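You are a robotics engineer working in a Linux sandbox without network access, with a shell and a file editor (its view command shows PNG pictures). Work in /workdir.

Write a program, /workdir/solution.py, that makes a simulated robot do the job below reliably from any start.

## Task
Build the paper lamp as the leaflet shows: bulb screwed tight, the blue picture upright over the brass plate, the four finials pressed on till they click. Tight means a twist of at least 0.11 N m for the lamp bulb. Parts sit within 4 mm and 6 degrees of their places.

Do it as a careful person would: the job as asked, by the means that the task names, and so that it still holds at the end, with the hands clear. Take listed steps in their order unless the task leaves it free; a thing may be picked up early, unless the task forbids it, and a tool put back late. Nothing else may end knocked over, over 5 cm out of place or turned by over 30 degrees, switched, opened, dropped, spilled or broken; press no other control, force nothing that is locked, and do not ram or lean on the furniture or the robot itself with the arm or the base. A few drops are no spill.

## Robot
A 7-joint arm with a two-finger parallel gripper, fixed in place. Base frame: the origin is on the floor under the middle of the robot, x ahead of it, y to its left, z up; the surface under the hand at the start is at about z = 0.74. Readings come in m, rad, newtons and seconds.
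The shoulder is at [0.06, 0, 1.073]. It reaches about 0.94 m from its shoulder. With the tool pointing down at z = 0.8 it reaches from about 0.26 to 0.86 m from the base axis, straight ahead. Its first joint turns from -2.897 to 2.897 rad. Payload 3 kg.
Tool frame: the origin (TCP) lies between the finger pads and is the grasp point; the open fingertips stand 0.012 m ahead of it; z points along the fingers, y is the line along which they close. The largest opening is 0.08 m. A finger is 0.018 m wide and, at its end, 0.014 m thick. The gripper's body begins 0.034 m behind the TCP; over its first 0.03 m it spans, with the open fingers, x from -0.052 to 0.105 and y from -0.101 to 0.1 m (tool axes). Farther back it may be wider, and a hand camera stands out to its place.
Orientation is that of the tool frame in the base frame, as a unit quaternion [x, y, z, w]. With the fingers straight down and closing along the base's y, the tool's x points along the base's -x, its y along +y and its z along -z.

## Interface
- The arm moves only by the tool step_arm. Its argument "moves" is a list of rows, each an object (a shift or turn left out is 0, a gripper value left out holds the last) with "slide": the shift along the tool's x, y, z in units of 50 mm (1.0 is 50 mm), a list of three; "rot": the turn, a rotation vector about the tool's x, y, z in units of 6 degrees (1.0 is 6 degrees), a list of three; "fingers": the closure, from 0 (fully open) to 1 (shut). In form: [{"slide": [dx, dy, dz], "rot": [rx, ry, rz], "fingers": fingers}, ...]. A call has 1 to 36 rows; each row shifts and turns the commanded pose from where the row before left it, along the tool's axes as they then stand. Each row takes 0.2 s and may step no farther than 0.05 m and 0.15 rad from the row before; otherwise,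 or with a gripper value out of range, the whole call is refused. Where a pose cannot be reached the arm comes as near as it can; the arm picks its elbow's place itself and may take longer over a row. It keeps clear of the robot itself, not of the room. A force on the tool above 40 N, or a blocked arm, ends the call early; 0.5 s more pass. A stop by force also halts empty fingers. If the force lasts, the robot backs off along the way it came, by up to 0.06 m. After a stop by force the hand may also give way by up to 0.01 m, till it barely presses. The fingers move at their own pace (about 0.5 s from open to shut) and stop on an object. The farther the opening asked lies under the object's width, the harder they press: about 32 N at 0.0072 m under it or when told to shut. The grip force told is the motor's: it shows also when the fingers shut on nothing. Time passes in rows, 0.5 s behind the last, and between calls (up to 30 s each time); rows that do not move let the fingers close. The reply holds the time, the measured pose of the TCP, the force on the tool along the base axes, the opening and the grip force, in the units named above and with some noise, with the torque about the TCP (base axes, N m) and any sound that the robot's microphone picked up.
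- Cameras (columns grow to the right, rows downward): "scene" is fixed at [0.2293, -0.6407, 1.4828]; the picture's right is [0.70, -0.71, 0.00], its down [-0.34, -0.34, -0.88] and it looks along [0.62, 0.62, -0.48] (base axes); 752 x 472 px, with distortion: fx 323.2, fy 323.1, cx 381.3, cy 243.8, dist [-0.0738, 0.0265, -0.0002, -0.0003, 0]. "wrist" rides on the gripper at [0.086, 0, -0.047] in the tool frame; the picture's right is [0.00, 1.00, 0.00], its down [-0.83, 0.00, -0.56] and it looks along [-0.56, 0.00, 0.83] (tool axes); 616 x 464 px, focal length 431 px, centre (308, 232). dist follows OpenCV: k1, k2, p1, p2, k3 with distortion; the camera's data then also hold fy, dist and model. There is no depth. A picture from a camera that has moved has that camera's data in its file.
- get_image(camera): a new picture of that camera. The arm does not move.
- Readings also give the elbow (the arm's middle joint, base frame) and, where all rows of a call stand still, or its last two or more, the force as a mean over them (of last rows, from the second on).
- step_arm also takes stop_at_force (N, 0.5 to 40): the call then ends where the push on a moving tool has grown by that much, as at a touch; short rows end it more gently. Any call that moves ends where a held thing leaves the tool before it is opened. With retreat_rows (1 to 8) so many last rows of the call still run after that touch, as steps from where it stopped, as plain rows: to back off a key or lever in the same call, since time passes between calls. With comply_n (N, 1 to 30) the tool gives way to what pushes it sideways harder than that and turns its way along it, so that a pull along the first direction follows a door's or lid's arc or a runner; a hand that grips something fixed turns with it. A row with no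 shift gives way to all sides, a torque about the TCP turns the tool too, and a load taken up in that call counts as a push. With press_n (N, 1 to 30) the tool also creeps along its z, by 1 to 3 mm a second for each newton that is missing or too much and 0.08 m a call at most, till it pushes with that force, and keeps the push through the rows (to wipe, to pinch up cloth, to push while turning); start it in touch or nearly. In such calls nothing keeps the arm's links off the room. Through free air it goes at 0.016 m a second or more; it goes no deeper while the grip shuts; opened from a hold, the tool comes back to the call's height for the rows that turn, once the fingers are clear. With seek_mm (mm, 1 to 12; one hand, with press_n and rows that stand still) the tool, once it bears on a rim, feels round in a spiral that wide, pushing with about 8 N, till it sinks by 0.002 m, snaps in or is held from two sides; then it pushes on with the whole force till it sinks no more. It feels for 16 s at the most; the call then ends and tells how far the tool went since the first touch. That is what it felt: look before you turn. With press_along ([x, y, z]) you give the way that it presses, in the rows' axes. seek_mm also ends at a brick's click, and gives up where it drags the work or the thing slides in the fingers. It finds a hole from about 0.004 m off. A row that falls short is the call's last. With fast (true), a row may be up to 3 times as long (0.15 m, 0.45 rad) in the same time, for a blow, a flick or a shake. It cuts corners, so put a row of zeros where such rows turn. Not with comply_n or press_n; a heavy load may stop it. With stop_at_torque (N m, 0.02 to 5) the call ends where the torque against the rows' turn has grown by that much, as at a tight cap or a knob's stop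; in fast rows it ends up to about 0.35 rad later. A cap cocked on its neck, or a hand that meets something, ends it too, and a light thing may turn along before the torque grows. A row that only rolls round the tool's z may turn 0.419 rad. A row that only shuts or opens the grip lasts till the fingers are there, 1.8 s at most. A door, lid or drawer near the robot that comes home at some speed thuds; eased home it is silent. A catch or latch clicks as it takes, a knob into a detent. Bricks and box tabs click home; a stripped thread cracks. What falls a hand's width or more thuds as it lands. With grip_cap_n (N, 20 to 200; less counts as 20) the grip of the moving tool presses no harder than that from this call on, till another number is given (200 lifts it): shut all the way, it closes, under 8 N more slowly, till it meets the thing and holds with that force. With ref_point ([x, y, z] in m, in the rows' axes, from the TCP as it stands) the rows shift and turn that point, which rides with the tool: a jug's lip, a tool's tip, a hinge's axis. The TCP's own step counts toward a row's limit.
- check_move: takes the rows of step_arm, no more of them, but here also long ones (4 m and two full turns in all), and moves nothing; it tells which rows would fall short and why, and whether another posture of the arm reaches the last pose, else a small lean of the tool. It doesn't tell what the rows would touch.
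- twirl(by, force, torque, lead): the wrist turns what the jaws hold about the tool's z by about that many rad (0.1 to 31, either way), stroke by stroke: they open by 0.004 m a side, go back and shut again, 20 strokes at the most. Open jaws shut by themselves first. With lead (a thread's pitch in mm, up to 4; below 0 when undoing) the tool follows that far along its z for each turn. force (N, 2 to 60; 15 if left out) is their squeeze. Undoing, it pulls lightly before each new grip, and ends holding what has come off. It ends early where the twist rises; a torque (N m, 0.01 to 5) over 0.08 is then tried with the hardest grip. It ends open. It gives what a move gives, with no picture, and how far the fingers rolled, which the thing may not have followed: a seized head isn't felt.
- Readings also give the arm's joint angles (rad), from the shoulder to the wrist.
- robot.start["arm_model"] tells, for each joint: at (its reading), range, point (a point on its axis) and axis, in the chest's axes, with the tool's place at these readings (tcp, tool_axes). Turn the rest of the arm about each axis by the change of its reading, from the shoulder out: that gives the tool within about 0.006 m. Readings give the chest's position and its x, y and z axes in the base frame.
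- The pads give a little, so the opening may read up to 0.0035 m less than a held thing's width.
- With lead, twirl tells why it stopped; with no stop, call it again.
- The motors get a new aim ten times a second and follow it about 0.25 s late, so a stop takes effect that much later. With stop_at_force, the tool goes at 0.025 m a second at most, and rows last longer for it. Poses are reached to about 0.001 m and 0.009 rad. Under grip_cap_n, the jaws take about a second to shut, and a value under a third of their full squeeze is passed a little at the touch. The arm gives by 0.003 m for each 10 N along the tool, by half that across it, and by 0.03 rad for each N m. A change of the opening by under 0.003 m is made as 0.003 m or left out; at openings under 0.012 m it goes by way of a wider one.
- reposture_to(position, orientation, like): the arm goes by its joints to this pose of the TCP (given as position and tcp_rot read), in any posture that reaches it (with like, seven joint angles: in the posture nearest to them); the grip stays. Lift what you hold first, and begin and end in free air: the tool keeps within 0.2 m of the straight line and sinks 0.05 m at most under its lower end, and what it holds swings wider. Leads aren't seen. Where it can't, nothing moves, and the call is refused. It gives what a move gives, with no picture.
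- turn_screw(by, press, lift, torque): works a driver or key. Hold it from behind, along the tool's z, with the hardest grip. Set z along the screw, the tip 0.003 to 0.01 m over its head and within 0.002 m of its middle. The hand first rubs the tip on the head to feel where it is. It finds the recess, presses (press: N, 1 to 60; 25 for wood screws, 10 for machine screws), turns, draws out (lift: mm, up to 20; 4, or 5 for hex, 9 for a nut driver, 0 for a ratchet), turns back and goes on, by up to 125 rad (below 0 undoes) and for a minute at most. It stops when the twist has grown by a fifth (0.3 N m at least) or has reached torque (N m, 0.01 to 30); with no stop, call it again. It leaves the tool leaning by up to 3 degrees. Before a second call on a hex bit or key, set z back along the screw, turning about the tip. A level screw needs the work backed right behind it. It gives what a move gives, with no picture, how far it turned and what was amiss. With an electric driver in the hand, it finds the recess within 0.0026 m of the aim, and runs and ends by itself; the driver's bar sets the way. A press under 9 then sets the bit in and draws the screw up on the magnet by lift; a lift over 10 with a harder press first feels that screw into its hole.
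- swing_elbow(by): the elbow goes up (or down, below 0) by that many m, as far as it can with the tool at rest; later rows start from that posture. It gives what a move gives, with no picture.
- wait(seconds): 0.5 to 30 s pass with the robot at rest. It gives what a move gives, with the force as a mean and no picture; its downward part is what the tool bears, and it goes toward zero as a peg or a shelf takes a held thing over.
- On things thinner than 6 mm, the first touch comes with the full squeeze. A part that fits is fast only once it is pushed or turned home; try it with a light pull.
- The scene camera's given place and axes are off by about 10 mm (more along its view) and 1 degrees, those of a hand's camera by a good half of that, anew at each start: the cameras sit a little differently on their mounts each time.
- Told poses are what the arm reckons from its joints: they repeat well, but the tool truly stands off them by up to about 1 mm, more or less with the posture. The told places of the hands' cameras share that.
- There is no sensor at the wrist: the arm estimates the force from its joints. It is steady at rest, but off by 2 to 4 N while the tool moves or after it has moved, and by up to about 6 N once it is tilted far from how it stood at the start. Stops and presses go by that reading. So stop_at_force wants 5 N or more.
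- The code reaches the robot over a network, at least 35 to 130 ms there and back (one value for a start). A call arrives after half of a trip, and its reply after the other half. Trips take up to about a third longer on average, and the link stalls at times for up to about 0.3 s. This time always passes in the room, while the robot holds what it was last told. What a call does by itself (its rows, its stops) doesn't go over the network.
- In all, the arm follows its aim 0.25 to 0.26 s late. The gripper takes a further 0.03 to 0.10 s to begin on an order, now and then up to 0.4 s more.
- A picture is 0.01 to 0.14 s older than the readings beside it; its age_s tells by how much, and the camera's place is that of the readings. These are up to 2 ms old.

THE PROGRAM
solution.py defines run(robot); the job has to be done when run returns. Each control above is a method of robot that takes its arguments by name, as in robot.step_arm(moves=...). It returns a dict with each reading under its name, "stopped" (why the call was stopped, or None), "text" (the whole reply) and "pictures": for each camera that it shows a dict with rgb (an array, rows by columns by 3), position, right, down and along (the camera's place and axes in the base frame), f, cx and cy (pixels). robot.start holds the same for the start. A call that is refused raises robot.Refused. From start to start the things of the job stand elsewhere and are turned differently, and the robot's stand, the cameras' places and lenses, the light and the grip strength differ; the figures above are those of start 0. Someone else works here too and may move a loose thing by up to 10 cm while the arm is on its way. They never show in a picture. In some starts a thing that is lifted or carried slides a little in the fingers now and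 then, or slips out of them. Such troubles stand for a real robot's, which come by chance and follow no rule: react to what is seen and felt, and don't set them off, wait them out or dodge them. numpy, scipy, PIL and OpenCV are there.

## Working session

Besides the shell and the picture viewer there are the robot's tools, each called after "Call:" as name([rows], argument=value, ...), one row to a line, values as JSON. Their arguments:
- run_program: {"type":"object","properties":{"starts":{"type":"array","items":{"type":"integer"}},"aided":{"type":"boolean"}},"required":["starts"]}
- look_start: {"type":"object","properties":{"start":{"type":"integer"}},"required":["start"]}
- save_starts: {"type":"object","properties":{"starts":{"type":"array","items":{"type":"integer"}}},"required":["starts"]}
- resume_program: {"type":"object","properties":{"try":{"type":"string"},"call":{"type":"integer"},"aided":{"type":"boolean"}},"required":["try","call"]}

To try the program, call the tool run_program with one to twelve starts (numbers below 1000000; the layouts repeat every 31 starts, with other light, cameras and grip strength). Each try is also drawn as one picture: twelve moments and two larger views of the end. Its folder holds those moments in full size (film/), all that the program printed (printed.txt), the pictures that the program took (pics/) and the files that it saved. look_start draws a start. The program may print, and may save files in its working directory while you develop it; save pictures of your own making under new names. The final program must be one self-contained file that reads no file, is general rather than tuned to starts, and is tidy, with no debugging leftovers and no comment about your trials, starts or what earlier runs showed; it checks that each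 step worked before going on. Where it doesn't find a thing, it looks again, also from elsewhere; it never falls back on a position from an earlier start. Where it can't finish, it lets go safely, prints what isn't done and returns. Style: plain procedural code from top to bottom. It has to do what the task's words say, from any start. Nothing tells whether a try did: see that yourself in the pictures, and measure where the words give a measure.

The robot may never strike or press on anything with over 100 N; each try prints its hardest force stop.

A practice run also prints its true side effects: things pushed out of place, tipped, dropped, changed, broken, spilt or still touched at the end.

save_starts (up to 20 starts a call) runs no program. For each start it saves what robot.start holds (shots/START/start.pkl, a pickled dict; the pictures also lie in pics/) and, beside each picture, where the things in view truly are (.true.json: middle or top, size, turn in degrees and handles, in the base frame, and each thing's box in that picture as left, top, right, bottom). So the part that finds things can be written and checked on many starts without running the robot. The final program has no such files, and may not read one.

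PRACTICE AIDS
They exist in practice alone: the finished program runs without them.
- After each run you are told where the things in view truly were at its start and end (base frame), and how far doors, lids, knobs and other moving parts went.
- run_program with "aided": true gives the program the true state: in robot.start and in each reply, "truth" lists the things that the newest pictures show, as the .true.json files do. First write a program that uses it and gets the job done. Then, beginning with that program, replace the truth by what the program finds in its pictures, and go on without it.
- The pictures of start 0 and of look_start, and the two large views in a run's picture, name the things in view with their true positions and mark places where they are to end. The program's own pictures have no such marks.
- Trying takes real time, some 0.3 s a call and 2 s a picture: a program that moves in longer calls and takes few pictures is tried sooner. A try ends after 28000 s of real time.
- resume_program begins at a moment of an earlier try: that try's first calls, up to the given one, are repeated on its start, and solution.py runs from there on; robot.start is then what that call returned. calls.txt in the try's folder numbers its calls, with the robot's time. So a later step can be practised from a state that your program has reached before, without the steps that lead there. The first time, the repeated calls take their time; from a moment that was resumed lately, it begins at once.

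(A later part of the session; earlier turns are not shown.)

View /workdir/dev/m_scene0.png

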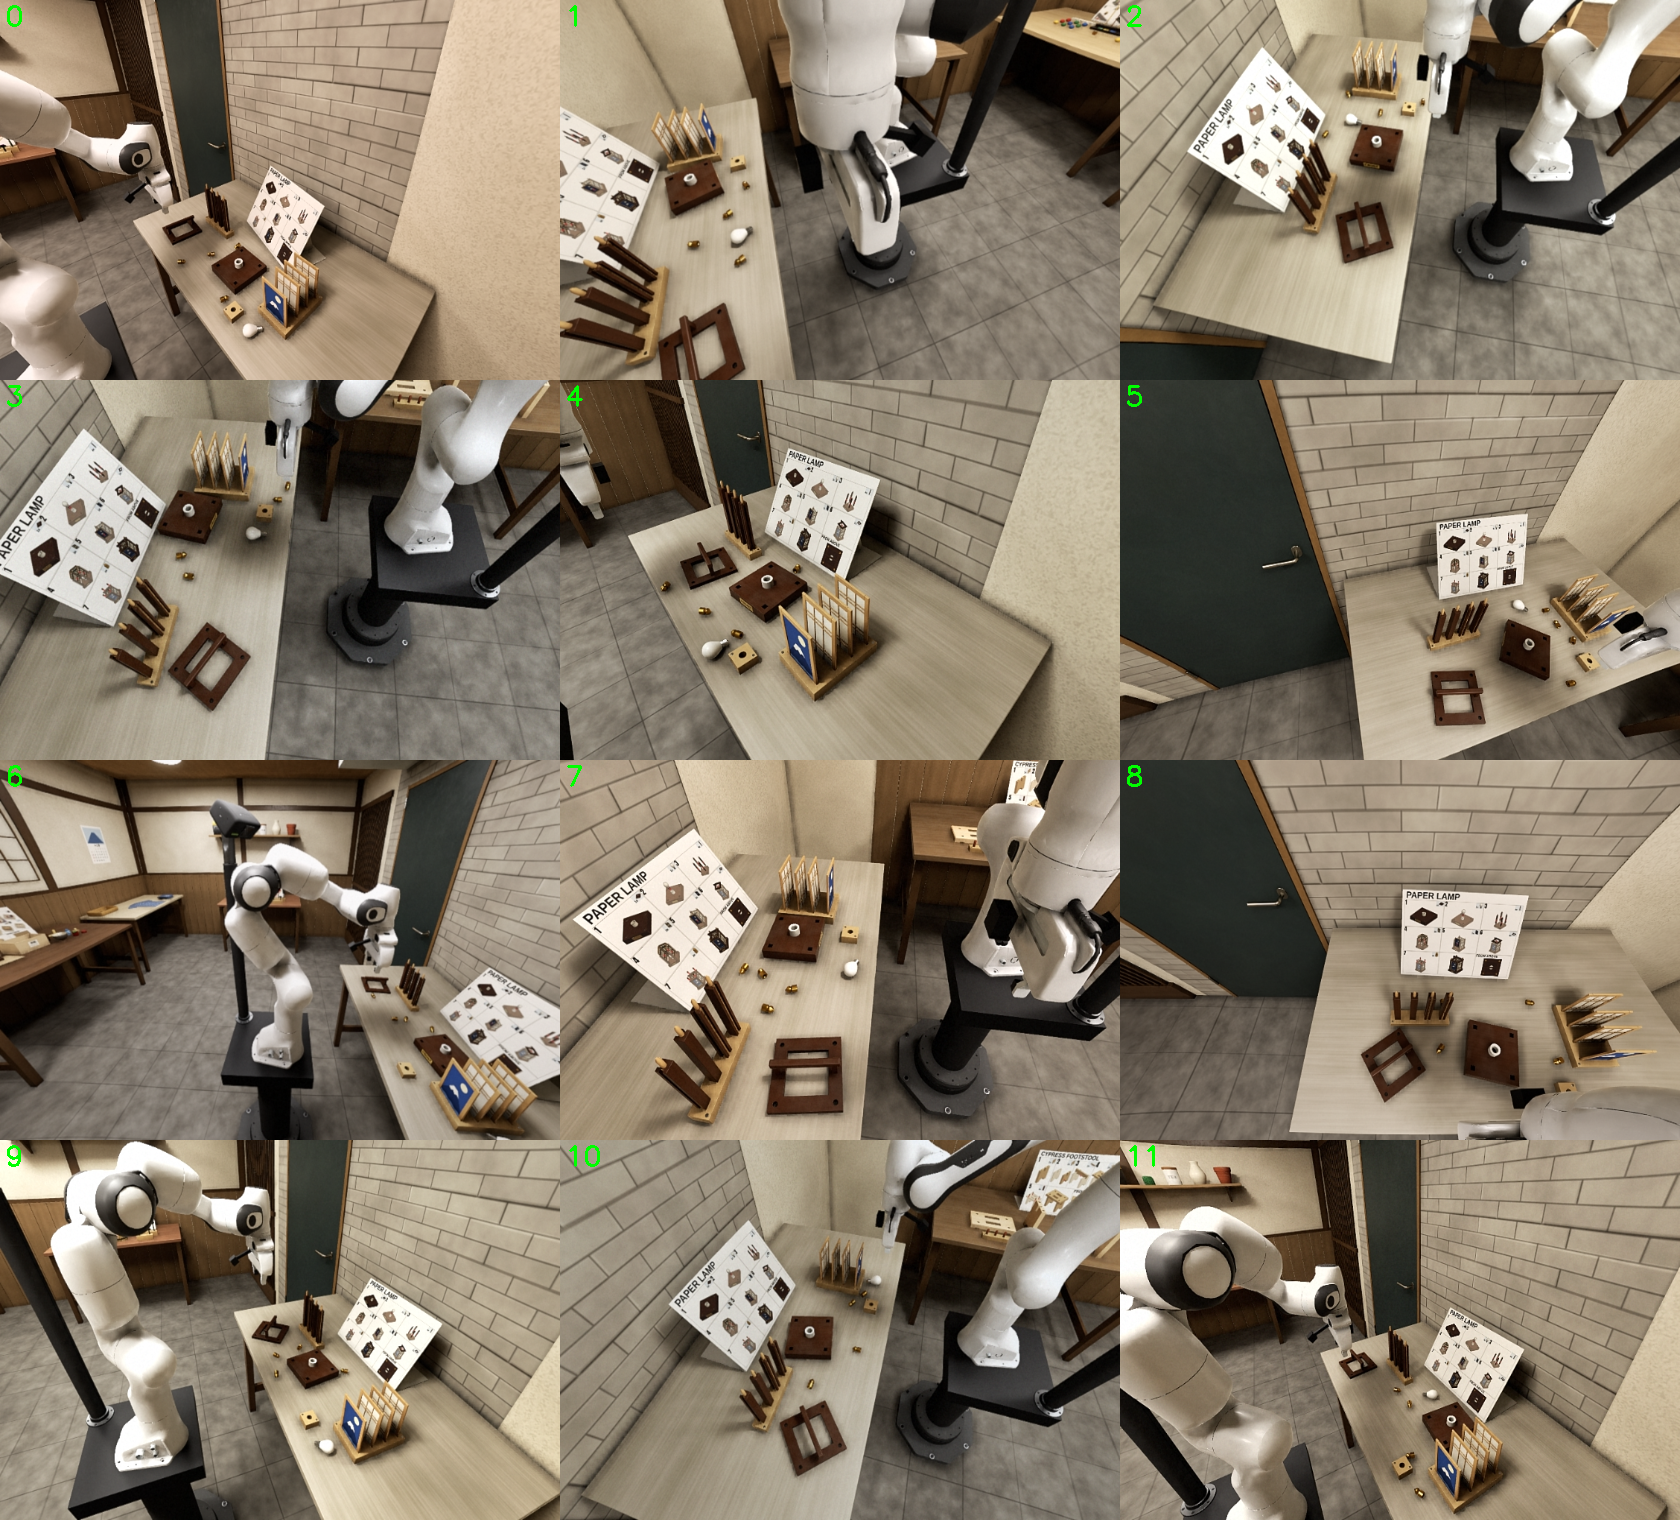

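View /workdir/dev/m_wrist0.png

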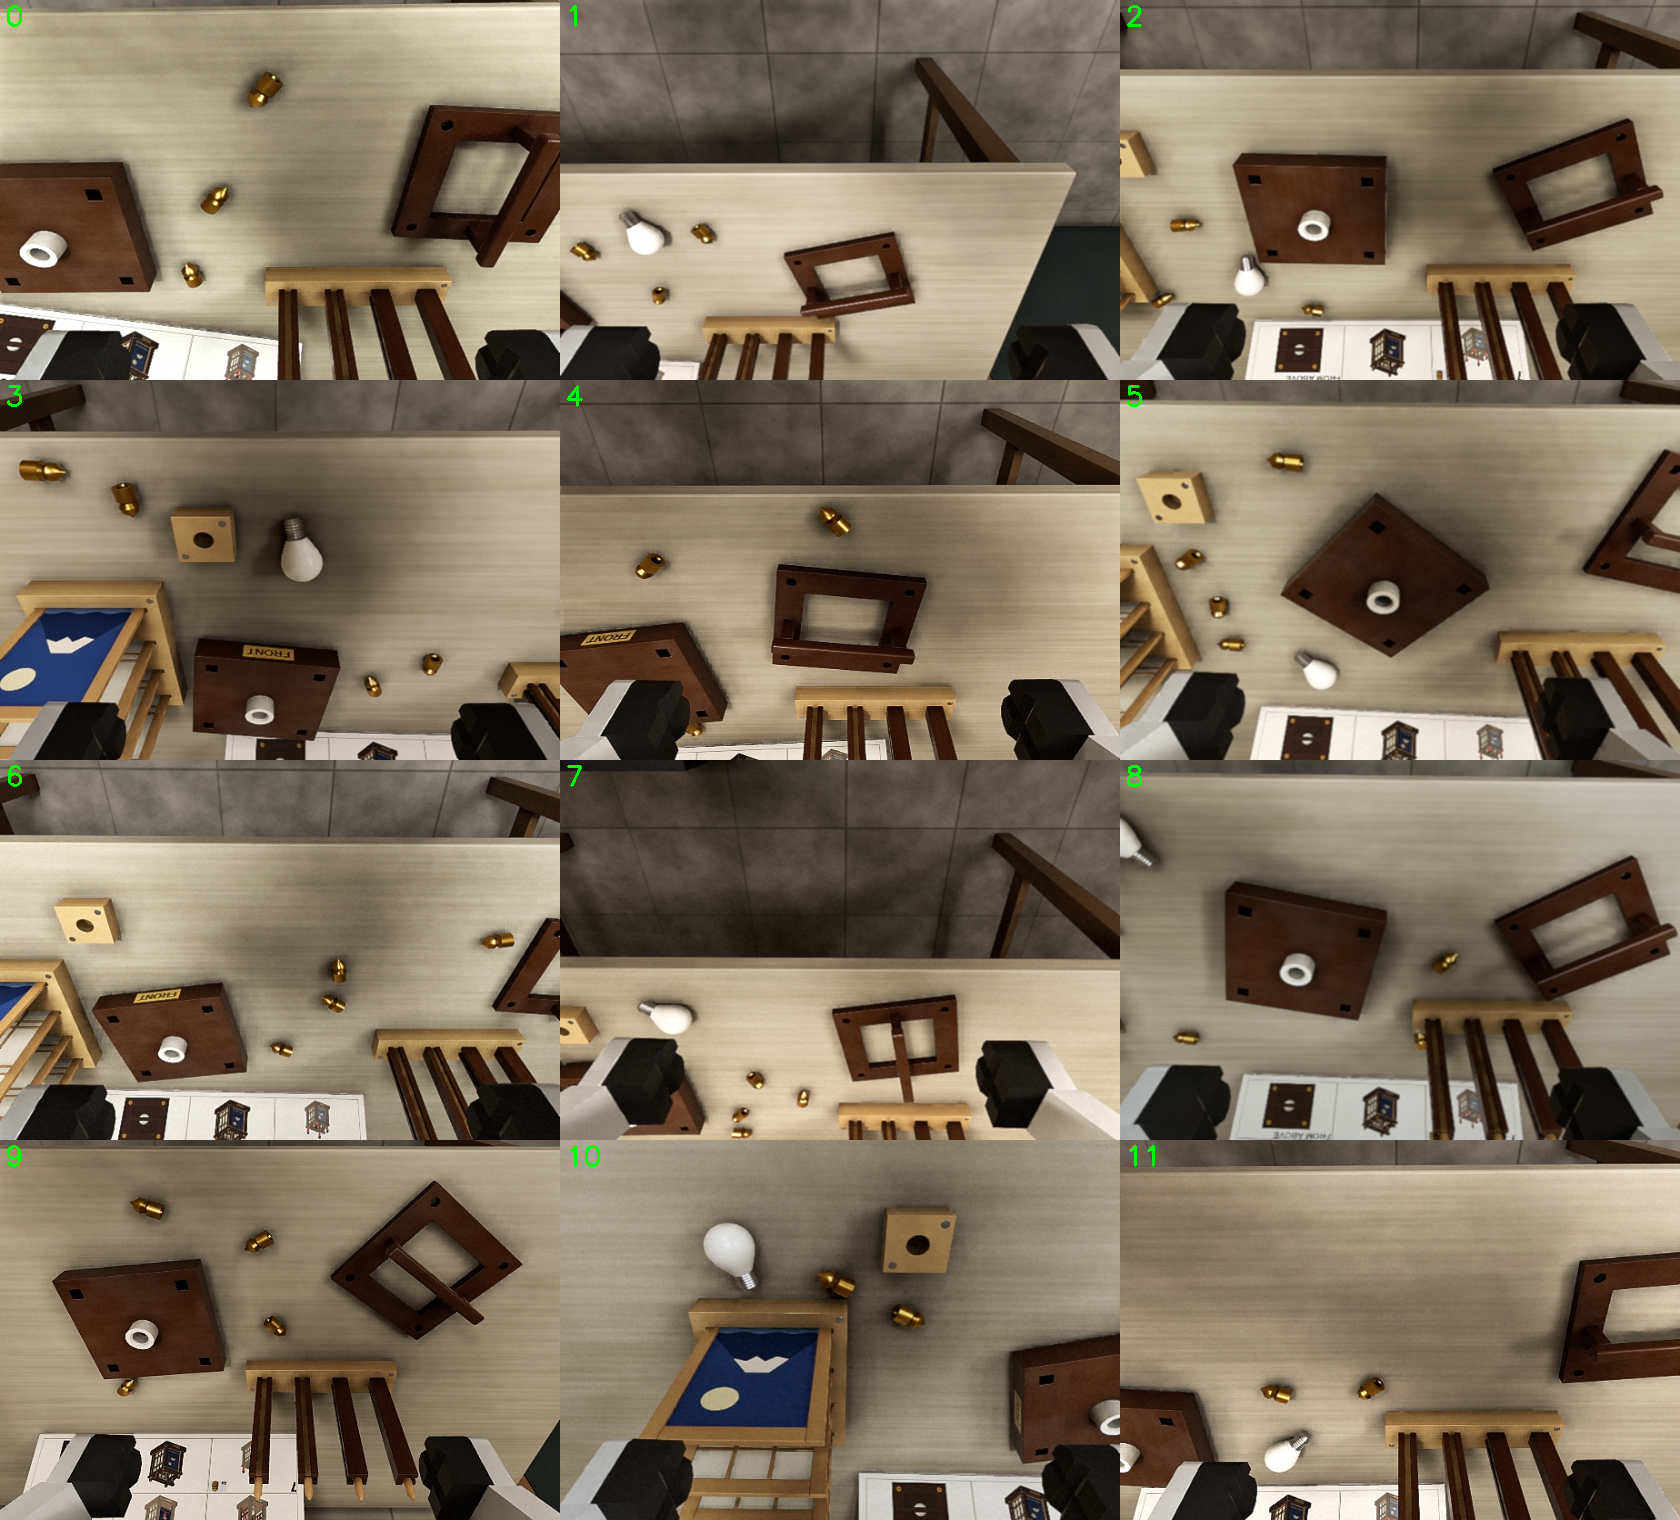

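```bash
cd /workdir; cat > dev/lib0.py <<'E'
import numpy as np, cv2, pickle, os, sys, time
from scipy.spatial.transform import Rotation as Rot
S = {}
def pose(r): return np.array(r['position']), Rot.from_quat(r['tcp_rot']).as_matrix()
def down(yaw=0, pitch=0, roll=0):
    R0 = np.diag([-1., 1, -1])
    return Rot.from_euler('z', yaw, degrees=True).as_matrix() @ Rot.from_euler('y', -pitch, degrees=True).as_matrix() @ Rot.from_euler('x', roll, degrees=True).as_matrix() @ R0
def rows_to(p0, R0, p1, R1, step=0.04, ang=0.13):
    rv = Rot.from_matrix(R0.T @ R1).as_rotvec()
    n = max(1, int(np.ceil(max(np.linalg.norm(p1-p0)/step, np.linalg.norm(rv)/ang))))
    rows = []; R = R0
    for i in range(n):
        rows.append({'slide': (R.T @ (p1-p0)/n/0.05).tolist(), 'rot': (rv/n/np.radians(6)).tolist()})
        R = R @ Rot.from_rotvec(rv/n).as_matrix()
    return rows
def goto(robot, p, R, step=0.04, ang=0.13, **kw):
    p0, R0 = pose(S['r'])
    rows = rows_to(p0, R0, np.array(p, float), R, step, ang)
    for i in range(0, len(rows), 36):
        S['r'] = robot.step_arm(moves=rows[i:i+36], **kw)
        if S['r']['stopped']: print('STOPPED', S['r']['stopped']); break
    p1, R1 = pose(S['r'])
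    print('goto', np.round(p,4), 'err mm', np.round((p1-p)*1000,1), 'deg', np.round(np.degrees(Rot.from_matrix(R1@R.T).as_rotvec()),2), 'q', S['r']['joint angles'], 'F', S['r']['contact_force'], 't', S['r']['clock'])
    return S['r']
def snap(robot, name, cam='wrist'):
    r = robot.get_image(camera=cam)
    pickle.dump(r, open(name+'.pkl', 'wb'))
    return r
E
cat > dev/ex1.py <<'E'
def camgo(robot, target, dist, R):
    cam = R @ np.array([0.086,0,-0.047]); al = R @ np.array([-0.56,0,0.83])
    p = np.array(target) - al*dist - cam
    return goto(robot, p, R)
def run(robot):
    S['r'] = robot.start
    print(os.getcwd(), sys.version, os.listdir('.'), os.path.exists('/workdir/dev'))
    r = goto(robot, [0.5,0.05,1.10], down(0))
    print(r.keys()); print(r['text']); print(r['pictures'].keys())
    snap(robot,'a0')
    goto(robot, [0.70,0.05,1.08], down(0,30)); r=snap(robot,'a1'); print(r['text'])
    for i,(y,z) in enumerate([(0.15,1.07),(0.05,1.07),(-0.05,1.07)]):
        goto(robot, [0.84,y,z], down(0,25)); snap(robot,'l%d'%i)
    for i,(y,z) in enumerate([(-0.05,0.98),(0.05,0.98)]):
        goto(robot, [0.82,y,z], down(0,20)); snap(robot,'m%d'%i)
    goto(robot, [0.55,0.0,1.05], down(0,0))
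    camgo(robot, [0.605,-0.013,0.77], 0.26, down(0,-25)); snap(robot,'b0')
    camgo(robot, [0.605,-0.013,0.77], 0.2, down(0,0)); snap(robot,'b1')
    goto(robot, [0.55,0.2,1.05], down(0,0))
    camgo(robot, [0.7,0.29,0.93], 0.18, down(0,0)); snap(robot,'p0')
    camgo(robot, [0.7,0.29,0.93], 0.2, down(0,-25)); snap(robot,'p1')
    goto(robot, [0.55,0.29,1.05], down(0,0))
    camgo(robot, [0.7,0.29,0.85], 0.26, down(0,30)); snap(robot,'p2')
    goto(robot, [0.55,0.29,1.05], down(0,0))
    camgo(robot, [0.549,0.401,0.77], 0.24, down(0,0)); snap(robot,'f0')
    goto(robot, [0.45,0.2,0.95], down(0,0))
    camgo(robot, [0.454,0.196,0.749], 0.12, down(0,0)); snap(robot,'n0')
    goto(robot, [0.45,0.1,1.0], down(0,0))
    camgo(robot, [0.47,-0.2,0.755], 0.2, down(0,0)); snap(robot,'u0')
    goto(robot, [0.45,-0.27,1.05], down(0,0))
    camgo(robot, [0.62,-0.27,0.9], 0.2, down(0,0)); snap(robot,'w0')
    snap(robot,'s','scene')
E
cat dev/lib0.py dev/ex1.py > solution.py
```

```text
(no output)
```

Call:
run_program(starts=[0], aided=true)

```text
start 0: the program ran to its end; ended at 41 s after 40 calls; force stops 0; side effects: none; picture: runs/004_start0/film.png
truly, at the start (base frame, m): paper lamp base middle [0.605, -0.013, 0.767], turned 91.0 degrees; lamp post middle [0.7, 0.365, 0.847], turned 0.0 degrees; lamp post middle [0.7, 0.315, 0.847], turned -90.0 degrees; lamp post middle [0.7, 0.265, 0.847], turned 90.0 degrees; lamp post middle [0.7, 0.215, 0.847], turned 180.0 degrees; white lattice panel middle [0.713, -0.27, 0.825], turned -90.0 degrees; white lattice panel middle [0.663, -0.27, 0.825], turned -90.0 degrees; white lattice panel middle [0.617, -0.27, 0.825], turned -90.0 degrees; blue picture panel middle [0.563, -0.27, 0.825],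 turned -90.0 degrees; lamp top frame middle [0.549, 0.401, 0.769], turned -4.0 degrees; lamp bulb middle [0.487, -0.247, 0.755], turned -71.0 degrees; brass finial middle [0.454, 0.196, 0.749], turned -39.0 degrees; brass finial middle [0.567, 0.148, 0.749], turned 143.0 degrees; brass finial middle [0.68, 0.107, 0.749], turned -169.0 degrees; brass finial middle [0.488, -0.082, 0.749], turned -15.0 degrees
truly, at the end (base frame, m): paper lamp base middle [0.605, -0.013, 0.767], turned 91.0 degrees; lamp post middle [0.7, 0.365, 0.847], turned 0.0 degrees; lamp post middle [0.7, 0.315, 0.847], turned -90.0 degrees; lamp post middle [0.7, 0.265, 0.847], turned 90.0 degrees; lamp post middle [0.7, 0.215, 0.847], turned 180.0 degrees; white lattice panel middle [0.713, -0.27, 0.825], turned -90.0 degrees; white lattice panel middle [0.663, -0.27, 0.825], turned -90.0 degrees; white lattice panel middle [0.617, -0.27, 0.825], turned -90.0 degrees; blue picture panel middle [0.563, -0.27, 0.825], turned -90.0 degrees; lamp top frame middle [0.549, 0.401, 0.769], turned -4.0 degrees; lamp bulb middle [0.487, -0.247, 0.755], turned -71.0 degrees; brass finial middle [0.454, 0.196, 0.749], turned -39.0 degrees; brass finial middle [0.567, 0.148, 0.749], turned 143.0 degrees; brass finial middle [0.68, 0.107, 0.749], turned -169.0 degrees; brass finial middle [0.488, -0.082, 0.749], turned -15.0 degrees; paper lamp leaflet middle [0.876, 0.007, 0.873], turned -104.0 degrees
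106, 0.634, 0.017] F [-1.3, -1.2, -1.7] t 11.7
goto [0.55 0.   1.05] err mm [ 0.5 -0.9  0.5] deg [-0.11 -0.23  0.  ] q [0.211, -0.152, -0.208, 2.295, -0.04, 0.991, 0.028] F [1.5, -0.3, -1.2] t 13.9
goto [ 0.6223 -0.013   0.9482] err mm [-0.4  0.5  0.2] deg [0.27 0.54 0.17] q [0.199, 0.452, -0.251, 1.737, 0.091, 1.414, -0.091] F [-0.7, 0.2, -0.1] t 15.3
goto [ 0.579 -0.013  0.889] err mm [-0.1  0.2  0. ] deg [-0.23  0.    0.  ] q [0.236, 0.213, -0.255, 2.332, 0.087, 0.606, -0.086] F [0.6, -0.6, -0.8] t 16.8
goto [0.55 0.2  1.05] err mm [-0.6 -0.1  0.7] deg [-0.34  0.11  0.  ] q [0.456, -0.033, -0.066, 2.162, -0.009, 1.016, 0.394] F [1.6, -0.8, -1.3] t 18.8
goto [0.6852 0.29   1.0324] err mm [ 0.6 -0.1 -0. ] deg [ 0.11 -0.23  0.11] q [0.464, 0.468, -0.037, 1.517, 0.017, 1.154, 0.422] F [0.0, -1.4, -1.4] t 20.5
goto [0.7267 0.29   1.0488] err mm [-11.   -0.9  -4.5] deg [ 0.31 -6.47 -0.19] q [0.368, 1.012, 0.021, 0.524, 0.113, 1.904, 0.407] F [1.0, -0.7, 0.9] t 22.2
goto [0.55 0.29 1.05] err mm [-0.7 -0.5  1.2] deg [0.   0.11 0.11] q [0.44, 0.082, 0.096, 2.019, -0.007, 1.042, 0.538] F [1.7, -0.4, -0.8] t 24.3
goto [0.564  0.29   0.9664] err mm [0.2 0.7 0.6] deg [-0.22 -0.02 -0.06] q [0.51, 0.127, -0.007, 2.321, -0.845, 0.33, 1.26] F [-0.8, -2.4, -0.4] t 25.9
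goto [0.55 0.29 1.05] err mm [-0.2 -0.5 -1. ] deg [0.34 0.   0.34] q [0.422, 0.084, 0.113, 2.025, -0.005, 1.033, 0.532] F [0.3, -0.7, 0.6] t 27.5
goto [0.5006 0.401  0.9222] err mm [ 0.8 -0.3  0.3] deg [ 0.    0.23 -0.34] q [0.56, 0.335, 0.183, 2.033, -0.082, 0.782, 0.799] F [0.3, -0.8, 1.1] t 29.1
goto [0.45 0.2  0.95] err mm [-0.4  0.2  0.3] deg [ 0.   -0.23 -0.23] q [0.387, -0.136, 0.091, 2.576, 0.016, 0.698, 0.466] F [-0.1, 1.1, -0.7] t 31.1
goto [0.4728 0.196  0.8016] err mm [ 0.2 -0.3 -0.3] deg [-0.11  0.    0.34] q [0.37, 0.307, 0.061, 2.525, -0.066, 0.311, 0.485] F [-0.6, -1.6, 0.2] t 32.5
goto [0.45 0.1  1.  ] err mm [-0.2 -0.1 -0.5] deg [0.23 0.23 0.  ] q [0.246, -0.342, 0.003, 2.634, 0.007, 0.852, 0.244] F [-0.3, -0.4, -0.2] t 34.4
goto [ 0.444 -0.2    0.874] err mm [-0.2 -0.5  2.1] deg [-0.11  0.    0.  ] q [-0.016, 0.044, -0.459, 2.623, 0.037, 0.478, -0.508] F [-0.5, 0.6, -0.7] t 36.9
goto [ 0.45 -0.27  1.05] err mm [-1.2  0.3  0.4] deg [-0.23  0.    0.  ] q [-0.093, -0.225, -0.494, 2.349, -0.129, 0.995, -0.506] F [-0.3, 0.2, -1.2] t 38.7
goto [ 0.594 -0.27   1.019] err mm [ 0.5 -0.3  1.1] deg [-0.11 -0.23 -0.11] q [-0.045, 0.218, -0.447, 1.948, 0.112, 0.995, -0.543] F [1.1, 0.3, -1.1] t 40.8
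```

```bash
cd /workdir; ls -R runs/004_start0 | head -80 | tr '\n' ' '; head -c 2500 runs/004_start0/printed.txt; head -5 runs/004_start0/calls.txt
```

```text
runs/004_start0: a0.pkl a1.pkl b0.pkl b1.pkl calls.txt f0.pkl film film.png l0.pkl l1.pkl l2.pkl m0.pkl m1.pkl n0.pkl p0.pkl p1.pkl p2.pkl pics printed.txt s.pkl solution.py u0.pkl w0.pkl  runs/004_start0/film: 00_0s.png 01_6s.png 02_12s.png 03_12s.png 04_17s.png 05_22s.png 06_28s.png 07_33s.png 08_39s.png 09_39s.png 10_41s.png 11_41s.png  runs/004_start0/pics: 000_scene.json 000_scene.png 000_wrist.json 000_wrist.png 002_wrist.json 002_wrist.png 004_wrist.json 004_wrist.png 007_wrist.json 007_wrist.png 009_wrist.json 009_wrist.png 011_wrist.json 011_wrist.png 013_wrist.json 013_wrist.png 016_wrist.json 016_wrist.png 019_wrist.json 019_wrist.png 022_wrist.json 022_wrist.png 025_wrist.json 025_wrist.png 028_wrist.json 028_wrist.png 031_wrist.json 031_wrist.png 035_wrist.json 035_wrist.png 038_wrist.json 038_wrist.png 042_wrist.json 042_wrist.png 046_wrist.json 046_wrist.png 047_scene.json 047_scene.png /workdir/runs/004_start0 3.13.15 (main, Aug  5 2026, 12:25:43) [GCC 15.3.0] ['.link', 'solution.py', 'printed.txt', 'pics'] True
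goto [0.5  0.05 1.1 ] err mm [ 0.2 -0.5  0.2] deg [0.23 0.   0.11] q [0.347, -0.347, -0.218, 2.354, -0.079, 1.127, 0.175] F [-0.6, -0.6, -1.3] t 1.6
dict_keys(['stopped', 'text', 'clock', 'position', 'tcp_rot', 'contact_force', 'ft_torque', 'grip_width', 'grasp_force', 'joint angles', 'elbow', "joints allow a turn about the tool's z of", 'chest position', 'chest axes', 'truth', 'pictures'])
clock: 1.6
position: [0.5002, 0.0495, 1.1002]
tcp_rot: [-0.001, 1.0, 0.002, 0.0]
contact_force: [-0.6, -0.6, -1.3]
ft_torque: [0.16, -0.08, 0.02]
grip_width: 0.0801
grasp_force: 0.0
joint angles: [0.347, -0.347, -0.218, 2.354, -0.079, 1.127, 0.175]
elbow: [0.036, -0.0281, 1.398]
joints allow a turn about the tool's z of: [1.92, -4.538]
chest position: [-0.0, 0.0002, 1.0729]
chest axes: [[1.0, 0.0, -0.0001], [0.0, 1.0, 0.0], [0.0001, 0.0, 1.0]]
dict_keys([])
goto [0.7  0.05 1.08] err mm [-0.6 -0.8  0.2] deg [-0.22  0.34 -0.06] q [0.312, 0.079, -0.237, 2.14, -0.066, 0.41, 0.134] F [-0.4, -1.2, -1.8] t 3.4
taken
goto [0.84 0.15 1.07] err mm [1.  0.4 1. ] deg [ 0.07 -0.41 -0.34] q [0.33, 0.586, -0.168, 1.384, 0.003, 0.745, 0.213] F [0.0, 0.8, -0.7] t 5.8
goto [0.84 0.05 1.07] err mm [ 0.   0.7 -0.1] deg [-0.3   0.04  0.29] q [0.22, 0.538, -0.188, 1.463, 0.094, 0.716, 0.014] F [-0.6, -0.9, 0.6] t 7.9
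goto [ 0.84 -0.05  1.07] err mm [-0.1  0.  -0.8] deg [ 0.15 -0.18  0.39] q [0.061, 0.534, -0.162, 1.47, 0.175, 0.71, -0.173] F [-1.0, 0.4, -0.4] t 9.2
goto [ 0.82 -0.05  0.98] err mm [-0.4 -0.3  0.6] deg [ 0.04 -0.04 -0.23] q [0.061, 0.592, -0.155, 1.576, 0.175, 0.635, -0.171] F [0.6, -0.2, -0.9] t 10.4
goto [0.82 0.05 0.98] err mm [ 0.7 -0.7 -0.3] deg [-0.05 -0.04 -0.36] q [0.213, 0.597, -0.173, 1.571, 0.106, 0.634, 0.017] F [-1.3, -1.2, -1.7] t 11.7
goto [0.55 0.   1.05] err mm [ 0.5 -0.9  0.5] deg [-0.11 -0.23  0.  ] q [0.211, -0.152, -0.208, 2.295, -0.04, 0.991, 0.028] F [1.5, -0.3, -1.2] t 13.9
goto [ 0.6223 -0.013   0.9482] err mm [-0.4  0.5  0.2] deg [0.27 0.54 0.17] q [0.199, 0.452, -0.251, 1.737, 0.091, 1.414, -0.091] F [-0.7, 0.2, -0.1] t 15.3
goto [ 0.579 -0.013  0.889] err mm [-0.1  0.2  0. ] deg [-0.23  0.    0.  ] q [0.236, 0.213, -0.255, 2.332, 0.087, 0.606, -0.086] F [0.6, -0.6, -0.8] t 16.8
goto [0.55 0.2  1.05] err mm [-0.6 -0.1  0.7] deg [-0.34  0.11  0.  ] q [0.456, -0.033, -0.066, 2.162, -0.009, 1.016, 0.394] F [1.6, -0.8, -1.3] t 1 1.6 s step_arm
2 1.6 s get_image
3 3.4 s step_arm
4 3.5 s get_image
5 5.8 s step_arm
```

```bash
cd /workdir; cat > dev/mk.py <<'E'
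import sys,pickle,numpy as np,cv2
# usage: mk.py out cols scale rot files...
out,cols,sc,rot=sys.argv[1],int(sys.argv[2]),float(sys.argv[3]),int(sys.argv[4])
ims=[]
for f in sys.argv[5:]:
    if f.endswith('.pkl'):
        d=pickle.load(open(f,'rb')); im=list(d['pictures'].values())[-1]['rgb'][:,:,::-1]
    else: im=cv2.imread(f)
    if rot: im=im[::-1,::-1]
    im=cv2.resize(np.ascontiguousarray(im),None,fx=sc,fy=sc,interpolation=cv2.INTER_CUBIC if sc>1 else cv2.INTER_AREA)
    cv2.putText(im,f.split('/')[-1][:-4],(4,16),0,0.55,(0,255,0),1)
    ims.append(im)
h=max(i.shape[0] for i in ims); w=max(i.shape[1] for i in ims)
ims=[cv2.copyMakeBorder(i,0,h-i.shape[0],0,w-i.shape[1],cv2.BORDER_CONSTANT) for i in ims]
while len(ims)%cols: ims.append(np.zeros_like(ims[0]))
cv2.imwrite(out,np.vstack([np.hstack(ims[i:i+cols]) for i in range(0,len(ims),cols)]))
E
R=runs/004_start0; python3 dev/mk.py dev/v.png 2 1.4 1 $R/{l0,l1,l2,m0}.pkl; python3 dev/mk.py dev/v2.png 3 1 1 $R/{b0,b1,p0,p1,p2,f0,n0,u0,w0}.pkl
```

```text
(no output)
```

View /workdir/dev/v.png

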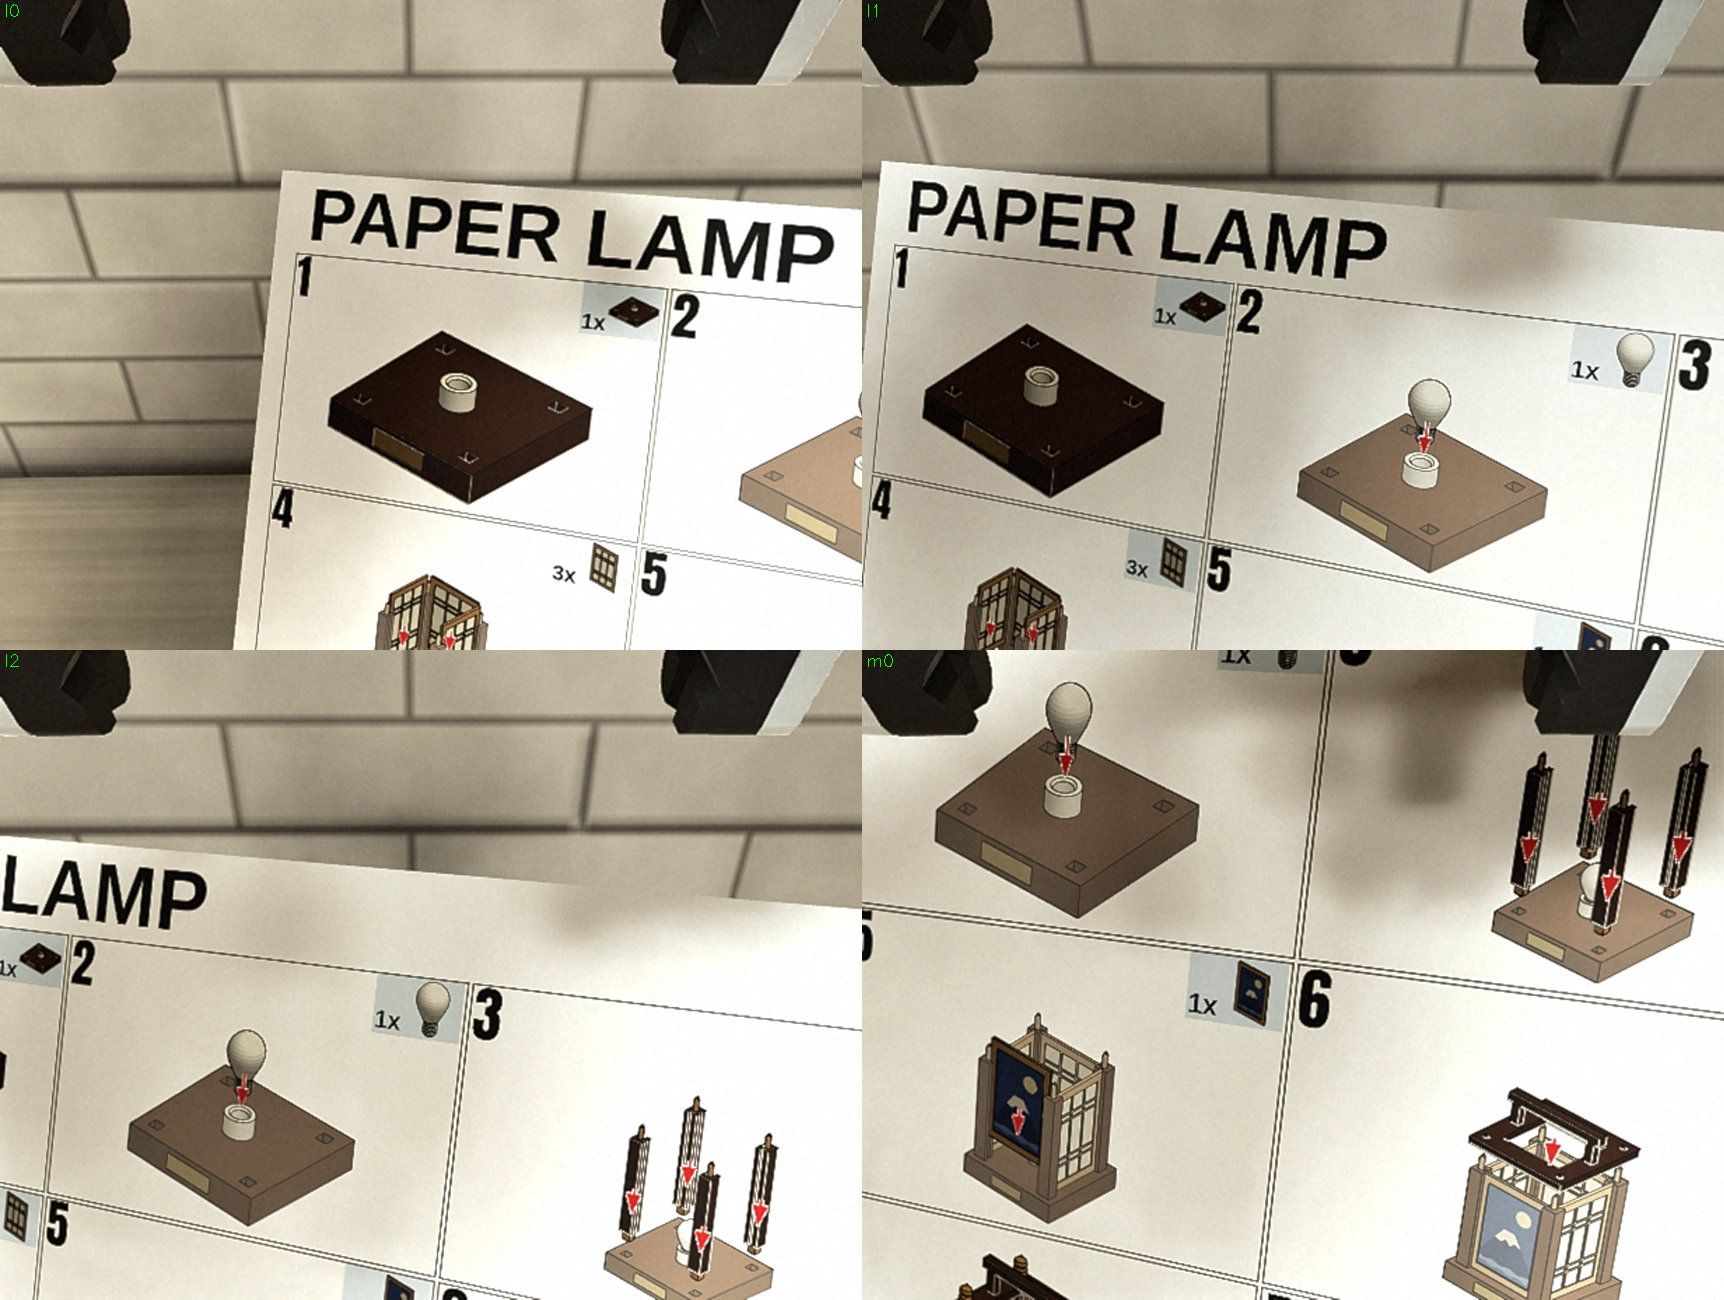

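View /workdir/dev/v2.png

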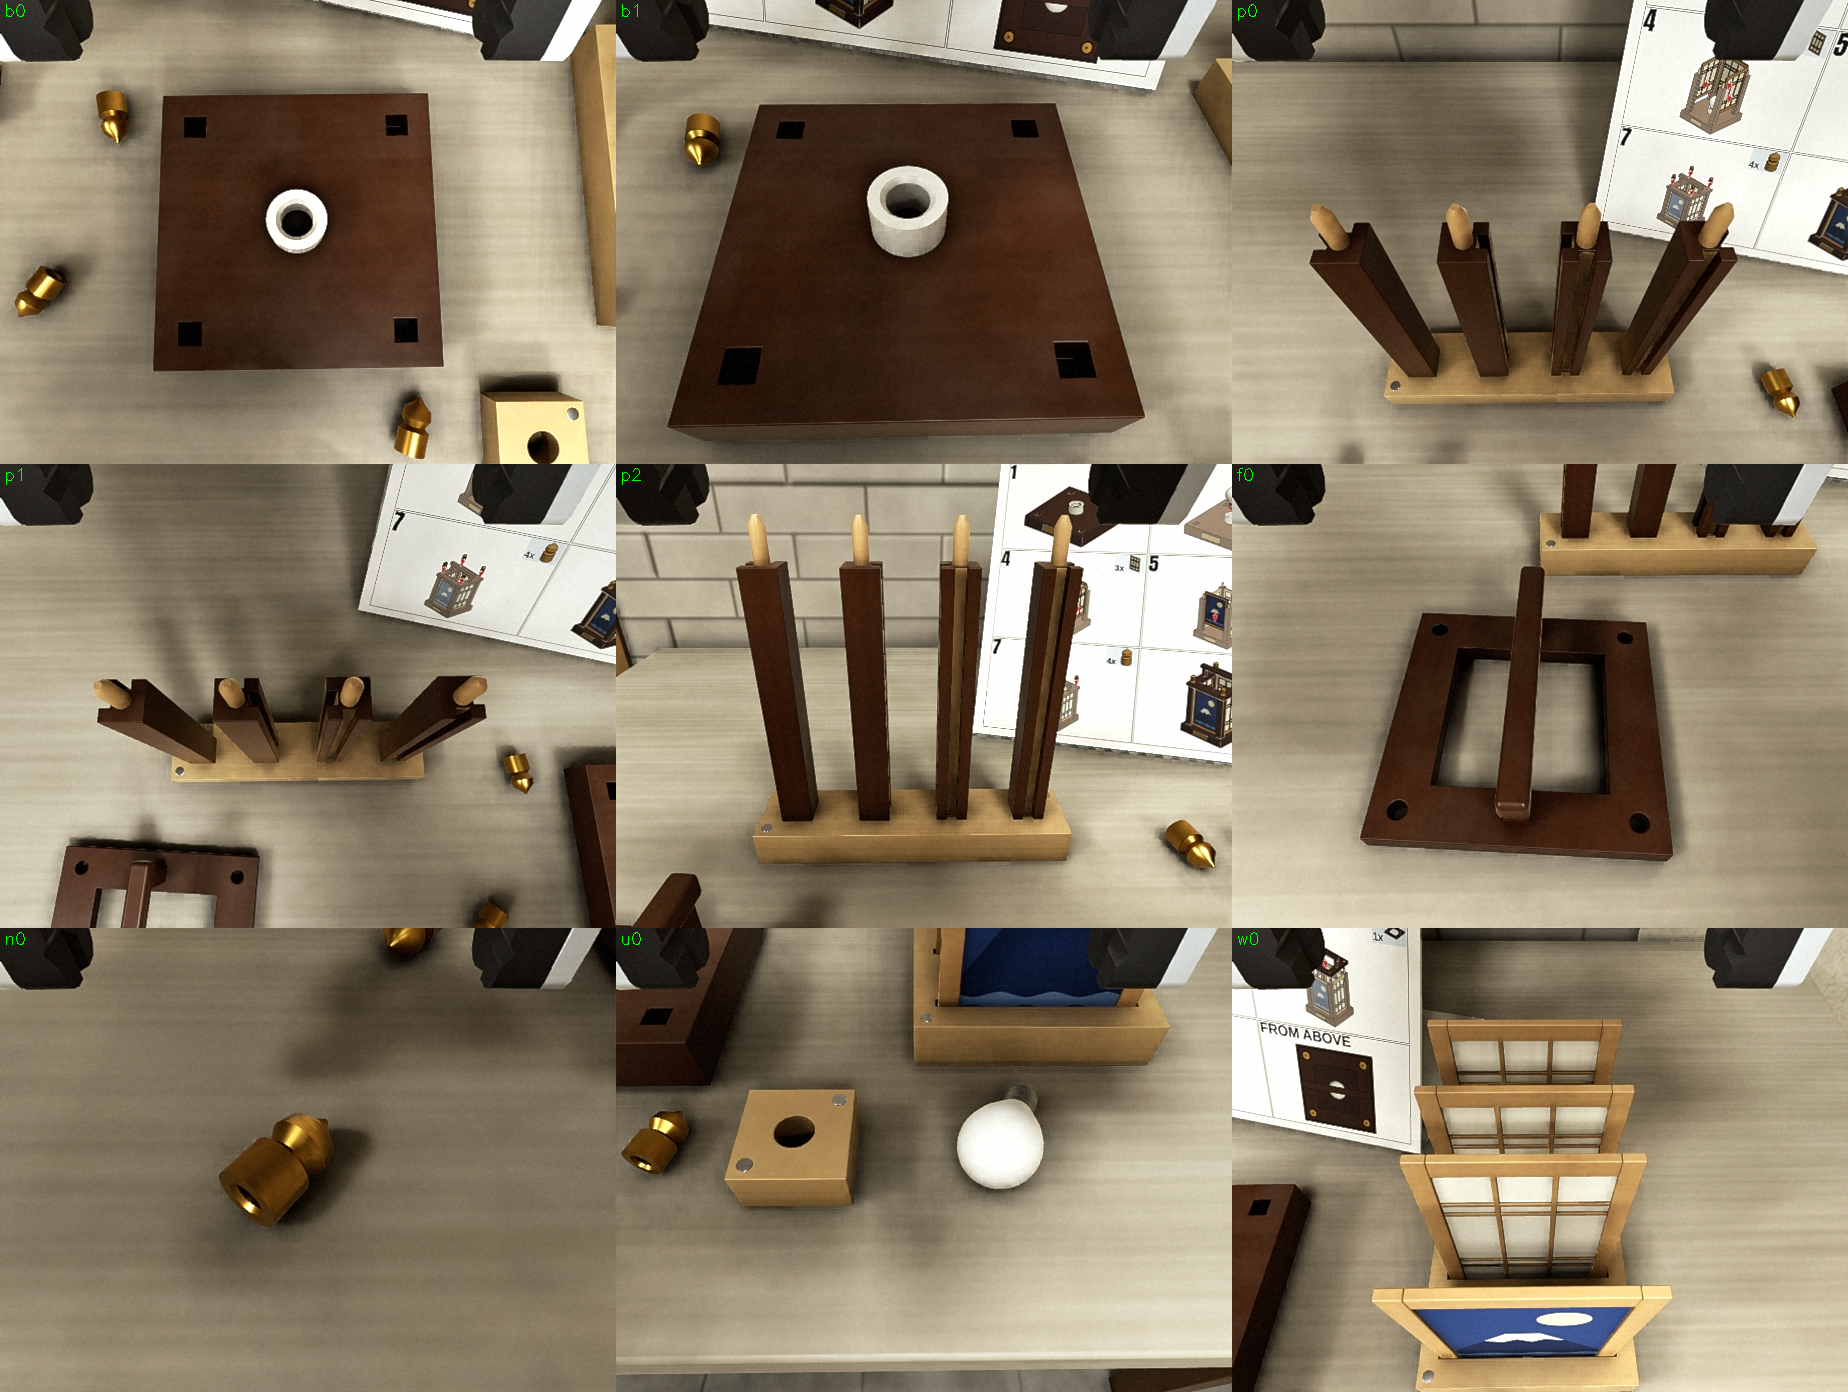

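```bash
cd /workdir; cat > dev/ex2.py <<'E'
def grip(robot, f, n=4, **kw):
    S['r'] = robot.step_arm(moves=[{'fingers':f}]*n, **kw); print('grip', S['r']['grip_width'], S['r']['grasp_force'], S['r']['contact_force'], S['r']['clock'])
def run(robot):
    S['r'] = robot.start
    sc = robot.start['pictures']['scene']
    c = sc['position'] + 0.33*sc['along']; print(c)
    c = c - [0,0,0.04]
    az = np.degrees(np.arctan2(sc['along'][1], sc['along'][0])); print(az)
    for i,(yaw,pitch,roll) in enumerate([(az+90,0,0),(az+90,0,35),(az+135,0,0),(az+180,0,0),(az+45,0,0),(az,0,0)]):
        goto(robot, c, down(yaw,pitch,roll)); snap(robot,'h%d'%i,'scene')
    goto(robot, [0.55,0.15,1.0], down(0))
    b=[0.647,0.042]
    goto(robot, [b[0],b[1],0.9], down(0))
    goto(robot, [b[0],b[1],0.786], down(0), step=0.02)
    print(robot.wait(seconds=1)['text'])
    grip(robot,1)
    goto(robot, [b[0],b[1],0.80], down(0), step=0.005)
    print(robot.wait(seconds=1)['text'])
    snap(robot,'b0','scene')
    goto(robot, [b[0]-0.07,b[1]+0.04,0.80], down(60), step=0.01, ang=0.05)
    goto(robot, [b[0]-0.07,b[1]+0.04,0.786], down(60), step=0.005)
    grip(robot,0)
    goto(robot, [b[0]-0.07,b[1]+0.04,0.95], down(60))
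    snap(robot,'b1','scene')
E
cat dev/lib0.py dev/ex2.py > solution.py
```

```text
(no output)
```

Call:
run_program(starts=[7], aided=true)

```text
start 7: the program ran to its end; ended at 39 s after 25 calls; force stops 0; side effects: none; picture: runs/005_start7/film.png
truly, at the start (base frame, m): paper lamp base middle [0.647, 0.042, 0.767], turned -88.0 degrees; lamp post middle [0.7, 0.515, 0.847], turned 0.0 degrees; lamp post middle [0.7, 0.465, 0.847], turned -90.0 degrees; lamp post middle [0.7, 0.415, 0.847], turned 90.0 degrees; lamp post middle [0.7, 0.365, 0.847], turned 180.0 degrees; white lattice panel middle [0.713, -0.12, 0.825], turned -90.0 degrees; white lattice panel middle [0.663, -0.12, 0.825], turned -90.0 degrees; white lattice panel middle [0.617, -0.12, 0.825], turned -90.0 degrees; blue picture panel middle [0.563, -0.12, 0.825], turned -90.0 degrees; lamp top frame middle [0.517, 0.419, 0.769], turned 11.0 degrees; lamp bulb middle [0.456, 0.129, 0.755], turned -156.0 degrees; brass finial middle [0.609, 0.222, 0.749], turned 20.0 degrees; brass finial middle [0.65, 0.287, 0.749], turned 173.0 degrees; brass finial middle [0.708, 0.182, 0.749], turned -38.0 degrees; brass finial middle [0.765, 0.179, 0.749], turned 79.0 degrees
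truly, at the end (base frame, m): paper lamp base middle [0.577, 0.082, 0.767], turned -28.0 degrees; lamp post middle [0.7, 0.515, 0.847], turned 0.0 degrees; lamp post middle [0.7, 0.465, 0.847], turned -90.0 degrees; lamp post middle [0.7, 0.415, 0.847], turned 90.0 degrees; lamp post middle [0.7, 0.365, 0.847], turned 180.0 degrees; white lattice panel middle [0.713, -0.12, 0.825], turned -90.0 degrees; white lattice panel middle [0.663, -0.12, 0.825], turned -90.0 degrees; white lattice panel middle [0.617, -0.12, 0.825], turned -90.0 degrees; blue picture panel middle [0.563, -0.12, 0.825], turned -90.0 degrees; lamp top frame middle [0.517, 0.419, 0.769], turned 11.0 degrees; lamp bulb middle [0.456, 0.129, 0.755], turned -156.0 degrees; brass finial middle [0.609, 0.222, 0.749], turned 20.0 degrees; brass finial middle [0.65, 0.287, 0.749], turned 173.0 degrees; brass finial middle [0.708, 0.182, 0.749], turned -38.0 degrees; brass finial middle [0.765, 0.179, 0.749], turned 79.0 degrees; paper lamp leaflet middle [0.93, 0.115, 0.873], turned -92.0 degrees
 0.059, -0.133, 2.072, 0.009, 1.018, -0.106] F [0.8, 1.9, 0.7] t 6.0
goto [0.4352 0.4114 1.0432] err mm [0.2 0.9 0. ] deg [ 0.01 -0.16  0.35] q [0.925, 0.056, -0.094, 2.075, 0.005, 1.009, -0.894] F [0.5, 1.8, 2.0] t 8.1
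goto [0.4352 0.4114 1.0432] err mm [-0.   0.5 -0.2] deg [-0.25 -0.04 -0.24] q [0.929, 0.058, -0.098, 2.073, 0.003, 1.014, 1.473] F [-0.4, 1.8, 1.2] t 12.5
goto [0.4352 0.4114 1.0432] err mm [ 0.1 -0.9  0.5] deg [ 0.07  0.09 -0.22] q [2.187, 0.913, -1.672, 2.005, 0.93, 1.388, 1.637] F [-1.3, 1.3, 0.6] t 17.0
goto [0.55 0.15 1.  ] err mm [ 0.3  1.4 -0.8] deg [0.34 0.23 0.69] q [1.854, 0.45, -1.621, 2.253, 0.553, 0.991, -0.113] F [-0.9, 2.1, 1.8] t 19.8
goto [0.647 0.042 0.9  ] err mm [-0.4 -1.3 -0.6] deg [ 0.11  0.23 -0.34] q [1.047, 0.654, -1.045, 2.028, 0.738, 0.901, -0.405] F [-2.1, 0.2, 3.4] t 21.4
goto [0.647 0.042 0.786] err mm [ 1.  -1.1  0.6] deg [-0.34 -0.34 -0.46] q [0.902, 0.853, -0.838, 1.986, 0.951, 0.747, -0.517] F [-0.6, 0.7, 2.2] t 23.2
clock: 24.7
position: [0.6476, 0.0411, 0.7866]
tcp_rot: [0.004, 1.0, -0.003, 0.004]
contact_force: [-1.0, -0.2, 1.8]
mean force: [-0.95, -0.08, 1.82]
ft_torque: [0.05, -0.18, 0.11]
grip_width: 0.0797
grasp_force: 0.0
joint angles: [0.904, 0.853, -0.838, 1.988, 0.951, 0.747, -0.517]
elbow: [0.2779, 0.178, 1.2391]
chest position: [-0.0002, 0.0, 1.0729]
chest axes: [[1.0, 0.0, 0.0], [0.0, 1.0, 0.0], [0.0, 0.0, 1.0]]
grip 0.032 20.7 [-1.8, 2.5, 1.7] 26.5
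goto [0.647 0.042 0.8  ] err mm [ 0.3 -0.1 -0.2] deg [-0.11 -0.34  0.  ] q [0.915, 0.824, -0.855, 1.998, 0.925, 0.763, -0.51] F [1.2, -0.7, -9.7] t 27.7
clock: 29.2
position: [0.6475, 0.0417, 0.7998]
tcp_rot: [0.0, 1.0, -0.001, 0.003]
contact_force: [1.0, -1.2, -11.8]
mean force: [1.01, -1.23, -11.78]
ft_torque: [0.1, 0.11, 0.09]
grip_width: 0.032
grasp_force: 21.2
joint angles: [0.915, 0.824, -0.855, 1.998, 0.925, 0.761, -0.51]
elbow: [0.2729, 0.1751, 1.248]
chest position: [0.0001, 0.0, 1.0729]
chest axes: [[1.0, 0.0, -0.0003], [0.0, 1.0, 0.0], [0.0003, 0.0, 1.0]]
goto [0.577 0.082 0.8  ] err mm [ 0.  -0.2  0.3] deg [-0.11  0.2  -0.16] q [0.949, 0.592, -0.726, 2.25, 0.764, 0.565, -1.412] F [-0.8, 2.5, -11.6] t 34.1
goto [0.577 0.082 0.786] err mm [0.3 0.3 1. ] deg [-0.06  0.1  -0.16] q [0.92, 0.621, -0.689, 2.239, 0.794, 0.545, -1.431] F [-1.2, 0.5, -7.2] t 35.2
grip 0.08 0.1 [0.3, -0.2, 0.6] 37.4
goto [0.577 0.082 0.95 ] err mm [-0.5  0.  -1.7] deg [-0.1  -0.06  0.26] q [1.292, 0.232, -1.141, 2.285, 0.302, 0.78, -1.11] F [-0.7, 1.7, 0.4] t 39.0
```

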